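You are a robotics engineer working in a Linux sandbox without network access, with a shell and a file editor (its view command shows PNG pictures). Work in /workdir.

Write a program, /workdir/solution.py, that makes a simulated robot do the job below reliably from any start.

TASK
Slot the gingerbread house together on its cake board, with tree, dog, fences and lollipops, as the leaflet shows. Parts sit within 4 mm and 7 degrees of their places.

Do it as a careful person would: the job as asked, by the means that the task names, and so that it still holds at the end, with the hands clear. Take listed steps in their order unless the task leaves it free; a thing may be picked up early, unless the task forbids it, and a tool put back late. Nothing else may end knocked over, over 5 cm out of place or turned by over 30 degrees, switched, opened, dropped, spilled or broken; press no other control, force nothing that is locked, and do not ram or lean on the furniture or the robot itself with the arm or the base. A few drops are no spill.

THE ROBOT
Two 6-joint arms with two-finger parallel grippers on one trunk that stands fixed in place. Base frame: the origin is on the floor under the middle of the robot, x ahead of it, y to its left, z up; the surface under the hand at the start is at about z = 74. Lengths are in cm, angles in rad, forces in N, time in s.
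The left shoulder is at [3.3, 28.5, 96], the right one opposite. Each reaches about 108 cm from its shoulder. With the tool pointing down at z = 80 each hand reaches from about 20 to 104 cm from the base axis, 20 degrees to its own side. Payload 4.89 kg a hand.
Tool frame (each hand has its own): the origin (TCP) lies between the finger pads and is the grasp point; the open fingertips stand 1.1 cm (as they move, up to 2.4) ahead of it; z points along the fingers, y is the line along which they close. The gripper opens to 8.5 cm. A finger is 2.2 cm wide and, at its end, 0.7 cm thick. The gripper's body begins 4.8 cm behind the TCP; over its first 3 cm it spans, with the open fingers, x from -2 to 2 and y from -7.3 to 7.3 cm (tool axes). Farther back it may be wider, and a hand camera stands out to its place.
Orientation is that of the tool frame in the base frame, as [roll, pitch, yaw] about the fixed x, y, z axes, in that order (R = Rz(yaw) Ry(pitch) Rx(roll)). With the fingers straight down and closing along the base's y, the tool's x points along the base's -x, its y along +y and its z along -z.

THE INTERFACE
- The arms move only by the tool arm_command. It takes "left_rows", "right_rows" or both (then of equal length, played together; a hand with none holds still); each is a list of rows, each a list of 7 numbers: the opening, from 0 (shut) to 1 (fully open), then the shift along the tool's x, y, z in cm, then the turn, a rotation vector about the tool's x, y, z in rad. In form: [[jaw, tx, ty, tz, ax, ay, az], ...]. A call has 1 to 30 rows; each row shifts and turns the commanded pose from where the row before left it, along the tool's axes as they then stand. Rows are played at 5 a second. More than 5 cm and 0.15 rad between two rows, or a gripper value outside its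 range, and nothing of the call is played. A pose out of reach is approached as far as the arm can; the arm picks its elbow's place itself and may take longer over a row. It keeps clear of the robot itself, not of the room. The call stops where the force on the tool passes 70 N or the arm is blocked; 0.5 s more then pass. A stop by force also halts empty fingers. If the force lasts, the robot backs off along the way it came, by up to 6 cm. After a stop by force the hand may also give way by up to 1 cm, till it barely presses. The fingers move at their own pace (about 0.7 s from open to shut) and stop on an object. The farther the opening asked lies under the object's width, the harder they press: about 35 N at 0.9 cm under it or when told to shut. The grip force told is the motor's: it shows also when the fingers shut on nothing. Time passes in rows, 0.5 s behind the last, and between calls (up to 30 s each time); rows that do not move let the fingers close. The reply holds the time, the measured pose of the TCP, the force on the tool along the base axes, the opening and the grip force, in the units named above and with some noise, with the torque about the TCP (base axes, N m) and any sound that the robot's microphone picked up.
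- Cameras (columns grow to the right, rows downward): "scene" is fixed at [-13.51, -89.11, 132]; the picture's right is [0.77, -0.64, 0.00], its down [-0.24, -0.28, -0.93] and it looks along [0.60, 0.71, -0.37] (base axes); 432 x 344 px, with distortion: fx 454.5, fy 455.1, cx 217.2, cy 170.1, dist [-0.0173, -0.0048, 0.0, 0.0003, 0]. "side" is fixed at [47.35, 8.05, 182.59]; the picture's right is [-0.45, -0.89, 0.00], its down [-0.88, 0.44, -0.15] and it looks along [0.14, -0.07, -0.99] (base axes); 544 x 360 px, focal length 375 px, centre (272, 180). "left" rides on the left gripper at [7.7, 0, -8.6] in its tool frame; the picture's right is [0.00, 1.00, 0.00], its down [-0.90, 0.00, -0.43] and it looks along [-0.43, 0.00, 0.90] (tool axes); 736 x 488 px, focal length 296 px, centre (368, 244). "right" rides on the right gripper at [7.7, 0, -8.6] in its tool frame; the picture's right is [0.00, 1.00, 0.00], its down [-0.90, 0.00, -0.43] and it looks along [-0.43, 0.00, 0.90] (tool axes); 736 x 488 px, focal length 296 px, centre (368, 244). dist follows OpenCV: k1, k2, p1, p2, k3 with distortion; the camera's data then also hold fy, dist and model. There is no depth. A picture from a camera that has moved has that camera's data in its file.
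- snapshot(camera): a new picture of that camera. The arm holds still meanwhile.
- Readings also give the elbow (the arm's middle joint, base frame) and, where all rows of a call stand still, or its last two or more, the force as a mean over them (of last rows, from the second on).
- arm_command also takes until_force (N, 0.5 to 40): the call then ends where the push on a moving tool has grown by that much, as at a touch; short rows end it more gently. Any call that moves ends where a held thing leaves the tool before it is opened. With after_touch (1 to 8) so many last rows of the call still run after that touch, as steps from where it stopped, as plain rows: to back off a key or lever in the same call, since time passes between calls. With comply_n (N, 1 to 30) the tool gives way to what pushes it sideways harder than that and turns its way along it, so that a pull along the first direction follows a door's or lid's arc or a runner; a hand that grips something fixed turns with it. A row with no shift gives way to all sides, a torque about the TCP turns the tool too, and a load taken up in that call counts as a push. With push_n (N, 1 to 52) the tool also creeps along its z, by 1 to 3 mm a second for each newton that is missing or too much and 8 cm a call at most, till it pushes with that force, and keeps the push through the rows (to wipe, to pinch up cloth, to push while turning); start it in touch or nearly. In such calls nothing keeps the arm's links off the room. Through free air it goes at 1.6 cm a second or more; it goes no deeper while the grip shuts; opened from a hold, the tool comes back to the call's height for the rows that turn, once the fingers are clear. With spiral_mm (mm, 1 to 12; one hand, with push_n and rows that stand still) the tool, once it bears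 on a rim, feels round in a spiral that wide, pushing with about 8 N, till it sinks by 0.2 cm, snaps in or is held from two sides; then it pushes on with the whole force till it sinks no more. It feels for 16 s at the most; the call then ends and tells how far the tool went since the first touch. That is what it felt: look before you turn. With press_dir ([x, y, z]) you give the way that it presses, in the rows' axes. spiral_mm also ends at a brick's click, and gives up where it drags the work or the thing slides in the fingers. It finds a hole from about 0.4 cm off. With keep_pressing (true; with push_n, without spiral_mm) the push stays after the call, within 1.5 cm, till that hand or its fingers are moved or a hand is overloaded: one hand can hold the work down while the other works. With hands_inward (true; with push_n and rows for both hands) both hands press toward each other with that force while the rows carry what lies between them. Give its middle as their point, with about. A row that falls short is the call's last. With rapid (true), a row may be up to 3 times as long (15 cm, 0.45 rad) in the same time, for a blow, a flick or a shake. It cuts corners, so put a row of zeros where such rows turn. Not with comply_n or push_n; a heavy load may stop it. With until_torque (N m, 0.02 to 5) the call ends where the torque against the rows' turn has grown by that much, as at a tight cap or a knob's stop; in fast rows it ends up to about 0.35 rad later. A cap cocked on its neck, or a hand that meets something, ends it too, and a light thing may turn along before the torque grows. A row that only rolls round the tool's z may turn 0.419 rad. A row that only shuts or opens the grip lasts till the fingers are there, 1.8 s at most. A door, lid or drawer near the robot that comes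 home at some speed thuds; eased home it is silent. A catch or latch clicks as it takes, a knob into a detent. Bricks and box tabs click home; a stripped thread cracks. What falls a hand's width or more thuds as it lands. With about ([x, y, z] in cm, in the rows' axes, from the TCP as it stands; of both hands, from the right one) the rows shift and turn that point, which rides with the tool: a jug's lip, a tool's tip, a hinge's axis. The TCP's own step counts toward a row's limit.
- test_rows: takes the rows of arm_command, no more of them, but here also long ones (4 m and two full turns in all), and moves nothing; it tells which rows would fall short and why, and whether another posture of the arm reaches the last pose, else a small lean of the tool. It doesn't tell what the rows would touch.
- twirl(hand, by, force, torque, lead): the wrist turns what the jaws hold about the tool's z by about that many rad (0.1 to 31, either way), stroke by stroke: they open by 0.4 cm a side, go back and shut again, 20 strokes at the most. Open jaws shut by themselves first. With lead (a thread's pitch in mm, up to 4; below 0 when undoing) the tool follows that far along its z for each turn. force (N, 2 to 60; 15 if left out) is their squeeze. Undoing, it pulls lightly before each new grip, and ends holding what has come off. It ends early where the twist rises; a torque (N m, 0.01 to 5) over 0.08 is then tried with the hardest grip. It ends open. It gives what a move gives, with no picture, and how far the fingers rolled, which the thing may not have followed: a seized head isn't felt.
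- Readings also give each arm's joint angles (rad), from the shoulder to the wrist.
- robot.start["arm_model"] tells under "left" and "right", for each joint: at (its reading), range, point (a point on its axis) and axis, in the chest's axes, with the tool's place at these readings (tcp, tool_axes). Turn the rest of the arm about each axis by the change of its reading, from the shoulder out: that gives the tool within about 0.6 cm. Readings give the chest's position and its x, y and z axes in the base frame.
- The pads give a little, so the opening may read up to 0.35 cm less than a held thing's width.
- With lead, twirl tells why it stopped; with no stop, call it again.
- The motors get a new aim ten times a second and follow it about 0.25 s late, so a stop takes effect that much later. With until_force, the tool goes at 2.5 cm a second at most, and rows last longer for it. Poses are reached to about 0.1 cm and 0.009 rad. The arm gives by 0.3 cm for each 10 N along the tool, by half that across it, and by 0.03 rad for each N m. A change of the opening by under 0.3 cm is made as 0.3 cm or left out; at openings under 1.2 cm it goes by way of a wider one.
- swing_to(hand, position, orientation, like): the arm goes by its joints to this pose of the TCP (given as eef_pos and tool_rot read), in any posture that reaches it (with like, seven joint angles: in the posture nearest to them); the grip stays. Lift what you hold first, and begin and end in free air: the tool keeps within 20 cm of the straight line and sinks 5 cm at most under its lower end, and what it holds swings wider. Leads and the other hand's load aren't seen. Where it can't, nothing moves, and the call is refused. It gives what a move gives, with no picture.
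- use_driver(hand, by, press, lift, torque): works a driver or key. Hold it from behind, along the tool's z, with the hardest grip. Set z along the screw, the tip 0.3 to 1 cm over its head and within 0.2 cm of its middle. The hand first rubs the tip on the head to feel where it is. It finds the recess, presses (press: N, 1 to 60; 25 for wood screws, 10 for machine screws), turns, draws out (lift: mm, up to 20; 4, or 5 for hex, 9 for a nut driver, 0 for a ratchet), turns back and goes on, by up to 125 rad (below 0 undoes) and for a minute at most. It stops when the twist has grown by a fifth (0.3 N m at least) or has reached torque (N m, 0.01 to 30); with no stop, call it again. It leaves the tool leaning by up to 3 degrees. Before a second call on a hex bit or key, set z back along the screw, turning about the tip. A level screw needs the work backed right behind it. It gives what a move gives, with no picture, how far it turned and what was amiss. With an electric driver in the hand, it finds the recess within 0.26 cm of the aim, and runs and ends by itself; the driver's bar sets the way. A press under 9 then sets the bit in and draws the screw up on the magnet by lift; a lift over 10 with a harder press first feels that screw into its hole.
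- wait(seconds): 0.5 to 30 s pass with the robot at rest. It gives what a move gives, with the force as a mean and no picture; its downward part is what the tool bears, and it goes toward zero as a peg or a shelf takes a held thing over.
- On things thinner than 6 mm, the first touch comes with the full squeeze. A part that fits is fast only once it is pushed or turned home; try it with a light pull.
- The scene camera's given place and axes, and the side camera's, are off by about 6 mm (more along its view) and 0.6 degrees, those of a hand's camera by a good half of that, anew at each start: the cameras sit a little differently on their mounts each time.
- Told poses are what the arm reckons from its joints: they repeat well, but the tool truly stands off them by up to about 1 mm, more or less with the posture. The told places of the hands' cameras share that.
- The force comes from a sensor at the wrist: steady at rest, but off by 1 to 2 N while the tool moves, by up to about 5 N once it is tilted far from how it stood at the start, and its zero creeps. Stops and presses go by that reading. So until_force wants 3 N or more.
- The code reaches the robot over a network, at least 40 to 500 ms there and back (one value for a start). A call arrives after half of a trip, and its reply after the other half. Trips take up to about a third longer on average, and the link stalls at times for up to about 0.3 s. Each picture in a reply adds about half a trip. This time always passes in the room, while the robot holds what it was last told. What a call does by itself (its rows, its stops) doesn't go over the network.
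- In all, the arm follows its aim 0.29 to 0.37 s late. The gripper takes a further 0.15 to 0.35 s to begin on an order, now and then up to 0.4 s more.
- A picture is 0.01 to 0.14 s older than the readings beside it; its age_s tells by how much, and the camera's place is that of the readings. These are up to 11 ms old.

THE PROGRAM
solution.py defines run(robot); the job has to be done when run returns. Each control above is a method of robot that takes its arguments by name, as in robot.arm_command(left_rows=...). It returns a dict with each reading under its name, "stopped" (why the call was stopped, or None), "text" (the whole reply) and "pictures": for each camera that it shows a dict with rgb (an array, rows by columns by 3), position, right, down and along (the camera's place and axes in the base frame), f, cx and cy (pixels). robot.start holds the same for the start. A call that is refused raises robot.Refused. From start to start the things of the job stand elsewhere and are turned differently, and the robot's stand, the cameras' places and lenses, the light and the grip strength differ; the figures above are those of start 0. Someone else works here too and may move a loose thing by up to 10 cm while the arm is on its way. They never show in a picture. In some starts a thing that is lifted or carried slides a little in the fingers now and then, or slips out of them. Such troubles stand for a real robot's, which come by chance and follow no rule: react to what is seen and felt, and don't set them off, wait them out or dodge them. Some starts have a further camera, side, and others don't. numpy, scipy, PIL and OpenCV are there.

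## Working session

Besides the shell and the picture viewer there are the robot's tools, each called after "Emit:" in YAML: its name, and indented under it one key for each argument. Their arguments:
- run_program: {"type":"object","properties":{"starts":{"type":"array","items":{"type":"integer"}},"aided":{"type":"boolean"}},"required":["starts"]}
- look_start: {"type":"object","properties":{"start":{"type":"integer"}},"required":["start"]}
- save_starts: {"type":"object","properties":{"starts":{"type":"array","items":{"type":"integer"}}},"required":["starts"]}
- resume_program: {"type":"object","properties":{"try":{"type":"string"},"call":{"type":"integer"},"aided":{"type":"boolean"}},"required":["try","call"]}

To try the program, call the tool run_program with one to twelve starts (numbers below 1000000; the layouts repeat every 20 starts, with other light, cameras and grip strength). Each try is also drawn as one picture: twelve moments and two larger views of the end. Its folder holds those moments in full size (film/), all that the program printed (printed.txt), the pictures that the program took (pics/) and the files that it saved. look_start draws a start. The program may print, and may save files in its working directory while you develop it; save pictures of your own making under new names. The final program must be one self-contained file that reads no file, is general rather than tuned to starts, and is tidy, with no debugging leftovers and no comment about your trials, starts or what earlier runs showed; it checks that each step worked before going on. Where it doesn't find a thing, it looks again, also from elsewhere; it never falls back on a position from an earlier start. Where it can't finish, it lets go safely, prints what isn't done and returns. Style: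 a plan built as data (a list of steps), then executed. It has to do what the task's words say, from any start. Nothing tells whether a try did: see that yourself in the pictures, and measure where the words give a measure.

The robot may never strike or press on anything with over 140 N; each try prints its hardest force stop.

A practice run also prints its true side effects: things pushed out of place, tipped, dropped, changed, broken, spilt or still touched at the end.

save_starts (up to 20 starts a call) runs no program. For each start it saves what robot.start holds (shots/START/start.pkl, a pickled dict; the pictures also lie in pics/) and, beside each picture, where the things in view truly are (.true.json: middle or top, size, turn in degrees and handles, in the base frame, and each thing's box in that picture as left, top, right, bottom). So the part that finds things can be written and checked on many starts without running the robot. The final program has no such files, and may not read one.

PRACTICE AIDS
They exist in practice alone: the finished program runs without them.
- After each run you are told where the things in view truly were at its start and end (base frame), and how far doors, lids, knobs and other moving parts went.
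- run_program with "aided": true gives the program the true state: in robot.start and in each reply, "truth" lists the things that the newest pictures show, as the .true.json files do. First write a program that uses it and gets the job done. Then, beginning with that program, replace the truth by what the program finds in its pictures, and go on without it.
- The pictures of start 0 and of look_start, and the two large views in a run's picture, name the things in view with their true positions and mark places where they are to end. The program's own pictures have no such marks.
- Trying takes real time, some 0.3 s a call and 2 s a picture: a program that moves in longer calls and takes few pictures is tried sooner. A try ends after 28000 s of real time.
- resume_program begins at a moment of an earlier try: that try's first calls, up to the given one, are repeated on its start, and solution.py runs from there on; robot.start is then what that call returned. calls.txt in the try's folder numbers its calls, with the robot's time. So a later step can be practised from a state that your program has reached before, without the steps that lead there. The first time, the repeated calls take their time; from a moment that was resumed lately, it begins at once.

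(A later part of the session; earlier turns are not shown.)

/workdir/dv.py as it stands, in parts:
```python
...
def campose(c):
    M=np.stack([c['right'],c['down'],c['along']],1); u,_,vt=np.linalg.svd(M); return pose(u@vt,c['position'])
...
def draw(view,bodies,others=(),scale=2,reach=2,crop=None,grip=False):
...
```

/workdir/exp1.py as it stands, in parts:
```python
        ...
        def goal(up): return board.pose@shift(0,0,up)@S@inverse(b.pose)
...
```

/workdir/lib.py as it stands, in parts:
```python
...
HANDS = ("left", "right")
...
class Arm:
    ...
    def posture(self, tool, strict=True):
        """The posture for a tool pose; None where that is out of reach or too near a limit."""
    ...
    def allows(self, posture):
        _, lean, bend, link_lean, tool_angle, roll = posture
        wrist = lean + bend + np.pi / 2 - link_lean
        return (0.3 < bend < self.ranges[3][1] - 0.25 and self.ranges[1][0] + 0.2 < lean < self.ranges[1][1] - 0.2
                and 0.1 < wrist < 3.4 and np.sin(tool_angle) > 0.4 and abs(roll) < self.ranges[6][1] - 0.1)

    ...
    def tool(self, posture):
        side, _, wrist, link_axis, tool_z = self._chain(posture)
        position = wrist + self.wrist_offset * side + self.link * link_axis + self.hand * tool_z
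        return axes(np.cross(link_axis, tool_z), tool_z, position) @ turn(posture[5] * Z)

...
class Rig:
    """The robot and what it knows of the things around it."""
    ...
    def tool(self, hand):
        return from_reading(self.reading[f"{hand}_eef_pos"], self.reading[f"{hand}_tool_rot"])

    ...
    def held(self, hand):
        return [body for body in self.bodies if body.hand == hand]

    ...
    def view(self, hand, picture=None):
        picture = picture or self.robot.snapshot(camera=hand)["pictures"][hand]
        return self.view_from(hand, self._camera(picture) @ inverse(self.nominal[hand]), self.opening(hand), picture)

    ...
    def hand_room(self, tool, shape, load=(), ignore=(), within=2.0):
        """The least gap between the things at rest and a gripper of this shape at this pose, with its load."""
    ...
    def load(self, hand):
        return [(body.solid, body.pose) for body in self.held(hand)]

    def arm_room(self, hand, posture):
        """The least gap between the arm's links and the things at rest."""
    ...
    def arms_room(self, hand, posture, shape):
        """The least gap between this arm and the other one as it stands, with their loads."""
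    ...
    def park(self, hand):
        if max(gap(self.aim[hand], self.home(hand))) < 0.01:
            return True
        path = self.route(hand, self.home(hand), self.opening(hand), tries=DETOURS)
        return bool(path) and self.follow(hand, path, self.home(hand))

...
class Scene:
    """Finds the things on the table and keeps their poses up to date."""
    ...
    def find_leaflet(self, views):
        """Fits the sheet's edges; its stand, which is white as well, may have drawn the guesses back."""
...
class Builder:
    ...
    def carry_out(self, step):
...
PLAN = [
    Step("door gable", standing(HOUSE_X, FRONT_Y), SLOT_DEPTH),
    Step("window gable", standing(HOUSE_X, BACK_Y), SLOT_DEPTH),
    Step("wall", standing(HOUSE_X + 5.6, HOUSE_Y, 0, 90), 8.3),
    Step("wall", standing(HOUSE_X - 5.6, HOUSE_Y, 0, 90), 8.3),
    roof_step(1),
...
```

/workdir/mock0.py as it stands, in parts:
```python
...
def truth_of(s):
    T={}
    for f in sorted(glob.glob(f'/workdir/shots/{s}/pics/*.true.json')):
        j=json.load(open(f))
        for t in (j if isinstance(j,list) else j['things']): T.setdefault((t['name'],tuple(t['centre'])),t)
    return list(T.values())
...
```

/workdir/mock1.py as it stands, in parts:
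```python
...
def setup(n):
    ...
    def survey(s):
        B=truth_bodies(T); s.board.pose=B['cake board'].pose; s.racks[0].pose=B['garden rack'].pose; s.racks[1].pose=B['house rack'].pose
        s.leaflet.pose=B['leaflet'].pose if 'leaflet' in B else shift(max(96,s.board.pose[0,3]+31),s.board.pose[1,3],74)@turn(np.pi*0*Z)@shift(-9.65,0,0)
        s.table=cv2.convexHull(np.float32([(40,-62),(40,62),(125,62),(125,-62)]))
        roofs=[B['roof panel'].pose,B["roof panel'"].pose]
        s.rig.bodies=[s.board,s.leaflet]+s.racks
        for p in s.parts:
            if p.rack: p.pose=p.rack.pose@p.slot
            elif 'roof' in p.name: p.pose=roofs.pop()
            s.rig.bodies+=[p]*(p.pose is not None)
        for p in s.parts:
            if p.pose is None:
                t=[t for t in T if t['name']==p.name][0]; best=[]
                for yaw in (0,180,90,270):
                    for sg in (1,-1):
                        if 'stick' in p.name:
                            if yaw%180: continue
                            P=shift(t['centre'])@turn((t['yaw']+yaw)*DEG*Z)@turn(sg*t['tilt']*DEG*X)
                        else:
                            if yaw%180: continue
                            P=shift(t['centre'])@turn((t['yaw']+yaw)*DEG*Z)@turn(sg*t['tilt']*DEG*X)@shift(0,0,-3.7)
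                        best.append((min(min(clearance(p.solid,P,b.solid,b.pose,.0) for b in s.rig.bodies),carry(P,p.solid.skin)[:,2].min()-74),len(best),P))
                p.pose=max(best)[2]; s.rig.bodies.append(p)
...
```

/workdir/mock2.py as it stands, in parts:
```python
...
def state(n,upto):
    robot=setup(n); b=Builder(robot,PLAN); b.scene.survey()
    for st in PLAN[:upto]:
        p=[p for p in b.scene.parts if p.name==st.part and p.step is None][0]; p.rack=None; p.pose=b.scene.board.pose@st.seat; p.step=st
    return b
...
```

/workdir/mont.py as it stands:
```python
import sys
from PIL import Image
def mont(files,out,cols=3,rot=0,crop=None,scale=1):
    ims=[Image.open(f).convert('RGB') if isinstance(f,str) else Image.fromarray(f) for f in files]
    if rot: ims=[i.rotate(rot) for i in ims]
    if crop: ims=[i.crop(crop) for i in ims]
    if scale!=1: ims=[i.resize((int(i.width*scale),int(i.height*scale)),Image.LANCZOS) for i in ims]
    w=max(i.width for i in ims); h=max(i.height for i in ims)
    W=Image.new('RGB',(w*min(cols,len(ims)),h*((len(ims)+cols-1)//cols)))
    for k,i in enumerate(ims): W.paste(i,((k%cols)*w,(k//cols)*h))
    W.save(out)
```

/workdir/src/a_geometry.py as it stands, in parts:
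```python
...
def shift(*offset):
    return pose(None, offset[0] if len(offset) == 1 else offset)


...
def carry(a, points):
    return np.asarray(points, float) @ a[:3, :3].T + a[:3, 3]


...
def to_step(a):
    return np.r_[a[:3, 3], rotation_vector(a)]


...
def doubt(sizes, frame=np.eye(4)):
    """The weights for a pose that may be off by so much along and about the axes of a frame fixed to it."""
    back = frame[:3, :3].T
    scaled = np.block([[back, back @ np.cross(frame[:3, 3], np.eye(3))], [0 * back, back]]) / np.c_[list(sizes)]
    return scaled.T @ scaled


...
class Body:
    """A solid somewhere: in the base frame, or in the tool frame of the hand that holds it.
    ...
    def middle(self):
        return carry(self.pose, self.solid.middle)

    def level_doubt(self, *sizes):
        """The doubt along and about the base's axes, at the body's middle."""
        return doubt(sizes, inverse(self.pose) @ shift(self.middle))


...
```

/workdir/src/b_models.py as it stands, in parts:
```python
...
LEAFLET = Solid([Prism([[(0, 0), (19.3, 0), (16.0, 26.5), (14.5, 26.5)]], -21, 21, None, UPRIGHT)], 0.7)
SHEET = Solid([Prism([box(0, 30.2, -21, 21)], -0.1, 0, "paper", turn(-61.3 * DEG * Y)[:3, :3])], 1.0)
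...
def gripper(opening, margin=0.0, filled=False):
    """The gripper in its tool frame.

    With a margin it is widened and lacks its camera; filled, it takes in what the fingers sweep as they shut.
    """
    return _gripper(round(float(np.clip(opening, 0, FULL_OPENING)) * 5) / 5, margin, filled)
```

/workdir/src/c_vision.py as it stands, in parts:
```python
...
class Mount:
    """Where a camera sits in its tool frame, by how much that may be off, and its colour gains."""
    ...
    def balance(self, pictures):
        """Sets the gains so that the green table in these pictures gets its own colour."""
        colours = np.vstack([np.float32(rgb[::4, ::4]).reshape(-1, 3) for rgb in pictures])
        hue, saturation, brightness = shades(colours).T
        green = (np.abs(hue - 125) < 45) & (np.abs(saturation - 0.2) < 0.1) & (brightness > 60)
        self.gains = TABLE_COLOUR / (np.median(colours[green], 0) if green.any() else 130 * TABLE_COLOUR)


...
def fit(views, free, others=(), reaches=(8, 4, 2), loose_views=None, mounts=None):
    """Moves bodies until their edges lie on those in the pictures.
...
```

View /workdir/pics/a.png

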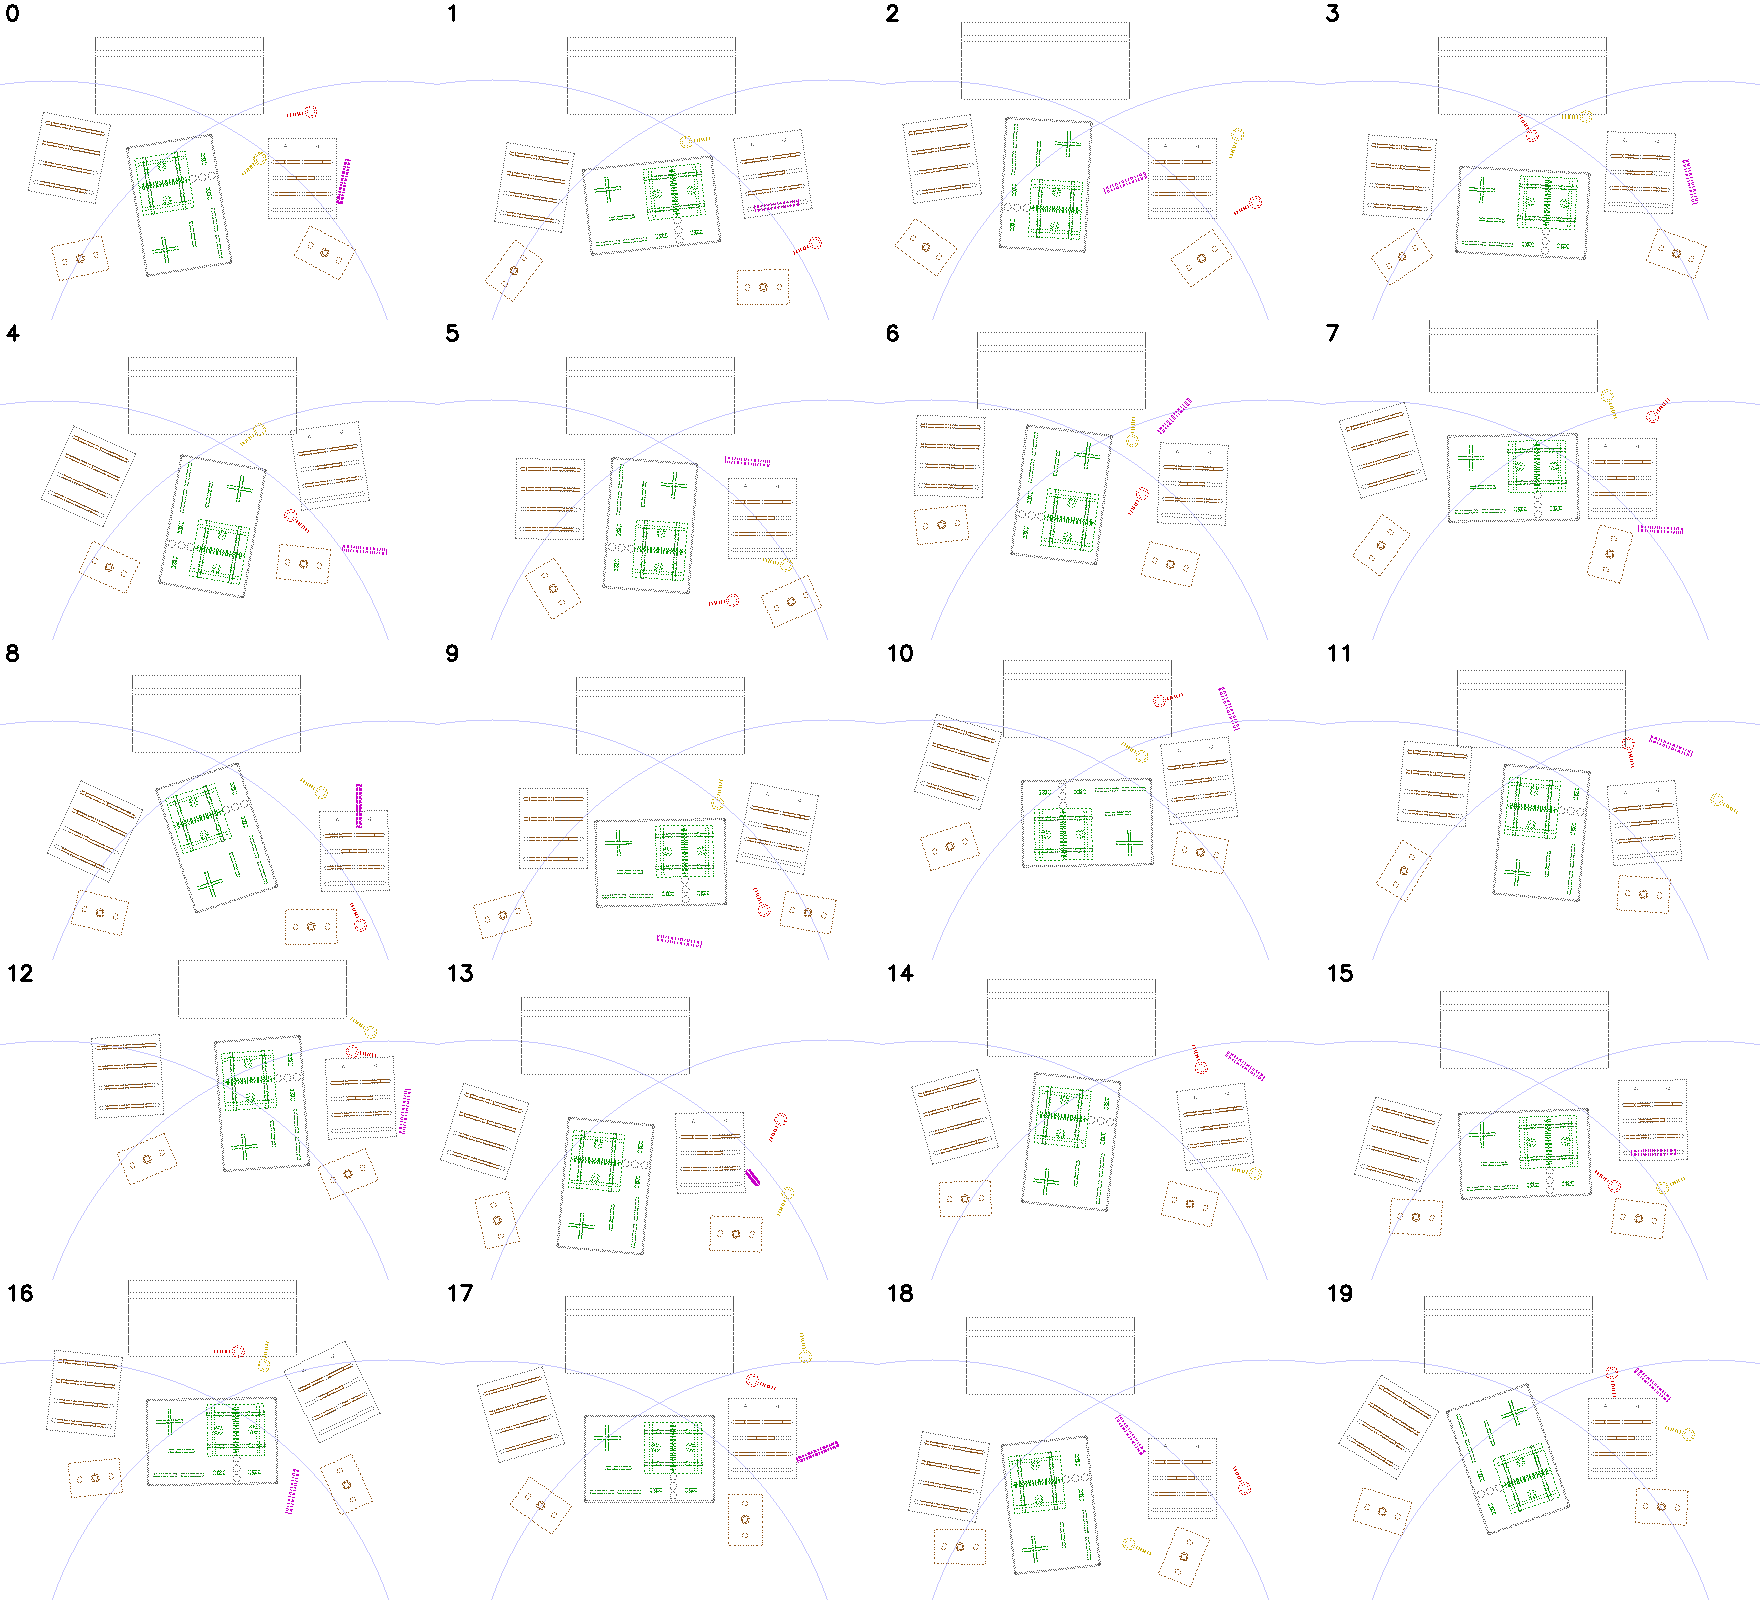

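```bash
cd /workdir && cat mock0.py | head -60 && cat > t20.py <<'EOF'
from dv import *
out={}; ims=[]
for n in range(20):
    st=pickle.load(open(f'shots/{n}/start.pkl','rb'))
    rig=Rig(type('R',(),dict(start=st))()); sc=Scene(rig)
    vs=[rig.view(h,st['pictures'][h]) for h in HANDS]
    for v in vs: v.mount.balance([v.rgb])
    sc.table=cv2.convexHull(np.float32([(60,-50),(60,50),(130,50),(130,-50)])); sc.board.pose=shift(0,0,0)
    sc.find_leaflet(vs); S=Body(SHEET,sc.leaflet.pose); m=fit(vs,{S:doubt([1e-3]*6)},[],(3,))[S]
    print(n,sc.leaflet.middle.round(1),np.degrees(to_step(sc.leaflet.pose)[5]).round(),m); out[n]=sc.leaflet.pose
    ims.append(cv2.resize(draw(vs[0],[S],[],1,3),None,fx=.45,fy=.45,interpolation=cv2.INTER_AREA))
pickle.dump(out,open('leaflets.pkl','wb')); mont(ims,'pics/a.png',5)
EOF
python3 t20.py
```

```text
import pickle,glob,json,copy,sys
from lib import *
def truth_of(s):
    T={}
    for f in sorted(glob.glob(f'/workdir/shots/{s}/pics/*.true.json')):
        j=json.load(open(f))
        for t in (j if isinstance(j,list) else j['things']): T.setdefault((t['name'],tuple(t['centre'])),t)
    return list(T.values())
def rpy(R): return [np.arctan2(R[2,1],R[2,2]),-np.arcsin(np.clip(R[2,0],-1,1)),np.arctan2(R[1,0],R[0,0])]
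class Mock:
    class Refused(Exception): pass
    def __init__(s,n):
        s.start=pickle.load(open(f'/workdir/shots/{n}/start.pkl','rb')); s.start['truth']=truth_of(n)
        s.r={k:v for k,v in s.start.items() if k not in('pictures','arm_model')}
        s.T={h:from_reading(s.r[h+'_eef_pos'],s.r[h+'_tool_rot']) for h in HANDS}
        s.M={h:inverse(s.T[h])@Rig._camera(s.start['pictures'][h]) for h in HANDS}; s.calls=0; s.pics=0
    def reading(s,stopped=None):
        for h in HANDS: s.r[h+'_eef_pos']=list(s.T[h][:3,3]); s.r[h+'_tool_rot']=rpy(s.T[h])
        s.r['stopped']=stopped; return dict(s.r)
    def arm_command(s,left_rows=(),right_rows=(),**o):
        s.calls+=1
        for h,rows in(('left',left_rows),('right',right_rows)):
            assert len(rows)<=30
            for w in rows:
                assert 0<=w[0]<=1 and np.linalg.norm(w[1:4])<=5 and np.linalg.norm(w[4:])<=.15
                s.T[h]=s.T[h]@from_step(np.array(w[1:])); s.r[h+'_grip_width']=w[0]*8.5; s.r['time']+=.2
        return s.reading()
    def snapshot(s,camera):
        s.pics+=1; p=dict(s.start['pictures'][camera]); C=s.T[camera]@s.M[camera]
        p.update(position=C[:3,3],right=C[:3,0],down=C[:3,1],along=C[:3,2]); return {'pictures':{camera:p}}
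0 [76.9 15.8 87.3] 61.0 Match(expected=98, found=9)
1 [63.5 -2.6 87.3] 5.0 Match(expected=121, found=36)
2 [65.7 13.8 87.3] -93.0 Match(expected=50, found=34)
3 [70.5 -2.8 87.3] -3.0 Match(expected=135, found=27)
4 [70.1 11.1 87.3] 79.0 Match(expected=82, found=17)
5 [70.2  3.  87.3] -95.0 Match(expected=92, found=33)
6 [74.7 -1.2 87.3] 35.0 Match(expected=144, found=9)
7 [74.9  1.  87.3] 1.0 Match(expected=107, found=45)
8 [59.3 -0.8 87.3] -72.0 Match(expected=67, found=44)
9 [58.5 -5.1 87.3] 2.0 Match(expected=145, found=72)
10 [68.5 -2.7 87.3] 1.0 Match(expected=132, found=39)
11 [71.5  0.5 87.3] -95.0 Match(expected=142, found=37)
12 [ 73.9 -18.8  87.3] 4.0 Match(expected=139, found=46)
13 [64.2 12.5 87.3] 84.0 Match(expected=107, found=33)
14 [74.3  7.6 87.3] -96.0 Match(expected=116, found=58)
15 [65.9 -2.9 87.3] 3.0 Match(expected=139, found=33)
16 [74.6 -3.8 87.3] 2.0 Match(expected=147, found=39)
17 [70.  -5.8 87.3] -8.0 Match(expected=116, found=17)
18 [65.1 10.4 87.3] 74.0 Match(expected=117, found=31)
19 [72.4  2.4 87.3] 40.0 Match(expected=153, found=34)
```

```bash
cd /workdir && cat > t20.py <<'EOF'
from dv import *
out={}; ims=[]
class SV(View):
    def grippers(s): return []
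for n in range(20):
    st=pickle.load(open(f'shots/{n}/start.pkl','rb')); vs=[]
    for c in ('scene','side'):
        if c in st['pictures']:
            p=st['pictures'][c]; v=SV('left',p,{'left':campose(p)},{},Mount(np.eye(4))); v.mount.balance([v.rgb]); vs.append(v)
    res=[]
    for x in range(80,108,4):
        for y in range(-16,17,4):
            S=Body(SHEET,shift(x,y,74)); m=fit(vs,{S:S.level_doubt(3,3,.05,.002,.002,.1)},[],(12,6,3))[S]; res.append((m.found,len(res),S))
    f,_,S=max(res); out[n]=S.pose
    print(n,carry(S.pose,LEAFLET.middle).round(1),np.degrees(to_step(S.pose)[5]).round(),f,len(vs))
    ims.append(cv2.resize(draw(vs[0],[S],[],2,3),None,fx=.35,fy=.35,interpolation=cv2.INTER_AREA))
pickle.dump(out,open('leaflets.pkl','wb')); mont(ims,'pics/a.png',5)
EOF
python3 t20.py
```

```text
0 [103.    8.9  87.3] 0.0 142 2
1 [97.7  3.6 87.3] 3.0 188 2
2 [100.7  13.   87.2] -6.0 226 2
3 [102.7   1.6  87.2] 1.0 139 2
4 [103.1   5.   87.2] 0.0 126 2
5 [95.1  6.4 87.2] -3.0 146 2
6 [103.6  17.5  87.3] 4.0 141 2
7 [107.2   8.   87.3] 1.0 103 2
8 [96.5 -7.2 87.3] 1.0 197 2
9 [98.7 -0.4 87.2] 0.0 164 2
10 [111.9  11.7  87.3] 8.0 86 2
11 [101.5  -1.9  87.3] -0.0 174 2
12 [108.8  -5.7  87.3] 1.0 133 2
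13 [95.9  9.1 87.3] -4.0 187 2
14 [104.6   6.7  87.3] 10.0 144 2
15 [98.9 -7.  87.2] -1.0 118 2
16 [112.8   5.9  87.3] -2.0 182 2
17 [106.1  -8.4  87.3] -0.0 237 2
18 [95.4 11.  87.3] 3.0 152 2
19 [106.8  14.6  87.2] 7.0 187 2
```

```bash
cd /workdir && python3 - <<'EOF'
s=open('mock1.py').read()
a=s.index("        s.leaflet.pose=B['leaflet']"); b=s.index('\n',a)
s=s[:a]+"        s.leaflet.pose=pickle.load(open('leaflets.pkl','rb'))[n%20]"+s[b:]
open('mock1.py','w').write(s)
EOF
cat > mock3.py <<'EOF'
from mock2 import *
first=int(sys.argv[1]); last=int(sys.argv[2]); lib.ATTEMPTS=2
for n in map(int,sys.argv[3:]):
    t=time.time(); b=state(n,first); print(n,end=' ')
    for h in HANDS: b.rig.park(h)
    try:
        for st in PLAN[first:last]: b.carry_out(st)
    except Trouble as e: print('FAIL',e,end='')
    print(' cpu %.0f'%(time.time()-t),flush=True)
EOF
(python3 mock3.py 12 14 0 1 2 3 4 5 6 7 8 9 > m0.txt 2>&1 & python3 mock3.py 12 14 10 11 12 13 14 15 16 17 18 19 > m1.txt 2>&1; wait; cut -c1-200 m0.txt m1.txt)
```

```text
0  red lo[r/36:1.1+1.9 r/54:2.2+0.0] yellow[r/14:0.9+1.2 r/66:3.6+0.0] cpu 16
1  red lo[r/54:2.1+1.9 r/36:1.4+0.0] yellow[l/36:1.6+1.9 l/56:2.7+0.0] cpu 22
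2  red lo[r/0:1.0+1.9 l/40:1.9+0.0] yellow[r/25:1.5+1.9 l/40:2.2+0.0] cpu 41
3  red lo[r/36:2.2+1.9 r/63:3.9+0.0] yellow[r/54:2.7+1.9 r/36:1.4+0.0] cpu 26
4  red lo[l/36:1.1+2.1 l/54:2.2+0.0] yellow[r/45:2.5+1.9 r/48:3.0+0.0] cpu 21
5  red lo[l/36:1.3+1.9 l/54:2.2+0.0]red lollipop: the left hand finds no clear way
 red lo[l/25:1.0+1.9 l/65:2.9+0.0]red lollipop: the left hand finds no clear way
FAIL the red lollipop can't be set in cpu 16
6  red lo[r/0:1.0+1.9 l/39:1.9+0.0] yellow[l/25:0.5+1.9 l/65:2.6+0.0] cpu 32
7  red lo[r/45:1.7+1.9 r/45:1.5+0.0] yellow[r/25:1.5+1.9 l/40:2.1+0.0] cpu 25
8  red lo[r/0:1.0+1.9 l/39:1.8+0.0] yellow[r/36:1.0+1.9 r/54:2.1+0.0] cpu 26
9  red lo[l/45:1.7+1.9 l/45:1.5+0.0] yellow[l/0:1.1+1.9 r/40:1.7+0.0] cpu 42
10  red lo[r/36:2.0+1.9 l/43:2.3+0.0] yellow[r/0:1.0+1.9 l/40:1.7+0.0] cpu 33
11  red lo[r/0:1.1+1.9 l/39:1.8+0.0] yellow[r/45:1.5+1.9 r/45:1.7+0.0] cpu 24
12 red lollipop: no grip takes the red lollipop to its seat
red lollipop: no grip takes the red lollipop to its seat
FAIL the red lollipop can't be set in cpu 8
13  red lo[r/36:1.0+1.9 r/54:2.1+0.0] yellow[r/45:1.5+1.9 r/45:1.6+0.0] cpu 10
14  red lo[r/36:1.0+1.9 r/54:2.2+0.0] yellow[r/54:2.4+2.0 r/36:1.5+0.0] cpu 14
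15  red lo[l/45:1.6+1.9 l/45:1.5+0.0]red lollipop: the left hand finds no clear way
 red lo[l/45:1.7+1.9 l/45:1.9+0.0]red lollipop: the left hand finds no clear way
FAIL the red lollipop can't be set in cpu 9
16  red lo[r/54:3.0+1.9 r/40:2.1+0.0] yellow[r/25:1.5+1.9 l/40:2.1+0.0] cpu 25
17  red lo[r/36:2.1+1.9 r/63:3.7+0.0] yellow[r/45:2.4+1.9 r/48:2.1+0.0] cpu 19
18  red lo[r/25:0.5+1.9 r/65:3.0+0.0] yellow[r/45:1.5+1.9 r/45:1.7+0.0] cpu 14
19  red lo[r/0:1.2+1.9 l/39:1.8+0.0] yellow[r/45:1.7+1.9 r/45:1.6+0.0] cpu 33
```

```bash
cd /workdir && cat > t21.py <<'EOF'
from mock2 import *
import traceback
lib.ATTEMPTS=1
oe=Rig.escape; orr=Rig.route
def esc(s,hand,tool,opening,shape,ways):
    r=oe(s,hand,tool,opening,shape,ways)
    if r is None:
        arm=s.arms[hand]; slim=gripper(opening); p=arm.posture(tool,False)
        print('\nescape failed',hand,tool[:3,3].round(1),tool[:3,2].round(2),'held',bool(s.held(hand)),'posture',p.round(2),'room',s.hand_room(tool,slim,s.load(hand)),s.arm_room(hand,p),s.arms_room(hand,p,slim))
        for way in (Z,-tool[:3,2]):
            for run in (1,2,3,4,6,8,12):
                t=shift(run*way)@tool; p=arm.posture(t,False); print('   ',run,arm.allows(p),round(s.hand_room(t,slim,s.load(hand)),2),round(s.hand_room(t,shape,s.load(hand),within=3),2),round(s.arm_room(hand,p),1),round(s.arms_room(hand,p,slim),1),end=';')
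            print()
    return r
def rt(s,hand,goal,opening,ways=(),tries=0):
    r=orr(s,hand,goal,opening,ways,tries)
    if r is None and tries: print('\nroute failed',hand,s.aim[hand][:3,3].round(1),s.arms[hand].posture(s.aim[hand],False).round(2),goal[:3,3].round(1),s.arms[hand].posture(goal,False).round(2))
    return r
Rig.escape=esc; Rig.route=rt
for n in (5,15):
    b=state(n,12)
    for h in HANDS: b.rig.park(h)
    try: b.carry_out(PLAN[12])
    except Trouble as e: print('FAIL',e)
EOF
python3 t21.py
```

```text
 red lo[l/36:1.3+1.9 l/54:2.2+0.0]
escape failed left [ 45.5 -21.5  80.3] [-0.09  0.58 -0.81] held False posture [-0.93  1.21  0.5   2.14  1.29  0.41] room 2.0 14.01548440587328 -2.530819727626165
    1 True 2.0 3 15.0 -3.0;    2 True 2.0 3 16.0 -3.4;    3 True 2.0 3 17.0 -3.5;    4 True 2.0 3 18.0 -3.6;    6 True 2.0 3 20.0 -3.6;    8 True 2.0 3 22.0 -4.0;    12 False 2.0 3 26.0 -3.9;
    1 True 2.0 3 14.8 -3.3;    2 True 2.0 3 15.6 -4.0;    3 False 2.0 3 16.4 -4.5;    4 False 2.0 3 17.2 -4.7;    6 False 2.0 3 18.6 -4.4;    8 False 2.0 3 19.9 -5.5;    12 False 2.0 3 22.5 -6.5;

route failed left [ 46.2 -15.7  84. ] [-0.66  0.75  1.31  1.84  1.88  2.31] [ 45.5 -21.5  80.3] [-0.93  1.21  0.5   2.14  1.29  0.41]
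red lollipop: the left hand finds no clear way
FAIL the red lollipop can't be set in
 red lo[l/45:1.6+1.9 l/45:1.5+0.0]
escape failed left [ 55.8 -22.   79.7] [ 0.44  0.56 -0.71] held False posture [-0.95  1.17  0.73  1.84  0.82  1.18] room 2.0 11.890759900393107 -1.140726664329268
    1 True 2.0 3 12.9 -2.1;    2 True 2.0 3 13.9 -3.1;    3 True 2.0 3 14.9 -4.1;    4 True 2.0 3 15.9 -5.1;    6 True 2.0 3 17.9 -6.8;    8 True 2.0 3 19.9 -5.6;    12 True 2.0 3 23.9 -7.3;
    1 True 2.0 3 12.6 -1.9;    2 True 2.0 3 13.3 -2.5;    3 True 2.0 3 14.0 -3.0;    4 True 2.0 3 14.7 -3.3;    6 True 2.0 3 16.1 -3.5;    8 True 2.0 3 17.5 -3.7;    12 False 2.0 3 20.4 -3.7;

route failed left [ 55.5 -18.8  82.9] [-0.92  0.91  1.31  1.36  0.84 -1.26] [ 55.8 -22.   79.7] [-0.95  1.17  0.73  1.84  0.82  1.18]
red lollipop: the left hand finds no clear way
FAIL the red lollipop can't be set in
```

```bash
cd /workdir && python3 - <<'EOF'
from mock0 import *
for n in range(20):
    print(n,[(t['name'][:3],t['centre'],t['yaw'],t['tilt']) for t in truth_of(n) if ('lolli' in t['name'] and (t['tilt']!=90 or t['centre'][2]>74.5 or n==12)) or ('pepper' in t['name'] and t['centre'][2]>74.7)])
EOF
ls runs/012_start12/pics | head -30 | tr '\n' ' '; python3 - <<'EOF'
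import sys; sys.path.insert(0,'/workdir')
from mont import mont
import glob
f=sorted(glob.glob('/workdir/runs/012_start12/pics/*right.png'))
mont(f[1:3],'/workdir/pics/a.png',2)
EOF
```

```text
0 [('yel', [73.9, -8.4, 75.0], 42.0, 78)]
1 [('pep', [63.6, -29.2, 76.6], 8.0, 0)]
2 []
3 []
4 []
5 []
6 []
7 []
8 [('pep', [73.5, -34.7, 76.3], 90.0, 17)]
9 []
10 []
11 []
12 [('red', [91.7, -35.2, 74.5], 171.0, 90), ('yel', [98.2, -35.9, 74.5], -36.0, 90)]
13 [('pep', [60.6, -23.2, 76.2], -52.0, 71)]
14 []
15 [('pep', [66.9, -28.4, 76.6], 1.0, 0)]
16 []
17 []
18 []
19 []
000_left.json 000_left.png 000_right.json 000_right.png 000_scene.json 000_scene.png 000_side.json 000_side.png 006_left.json 006_left.png 007_right.json 007_right.png 011_left.json 011_left.png 012_right.json 012_right.png 016_right.json 016_right.png 019_right.json 019_right.png 021_right.json 021_right.png 024_right.json 024_right.png 026_right.json 026_right.png 031_left.json 031_left.png 033_left.json 033_left.png 
```

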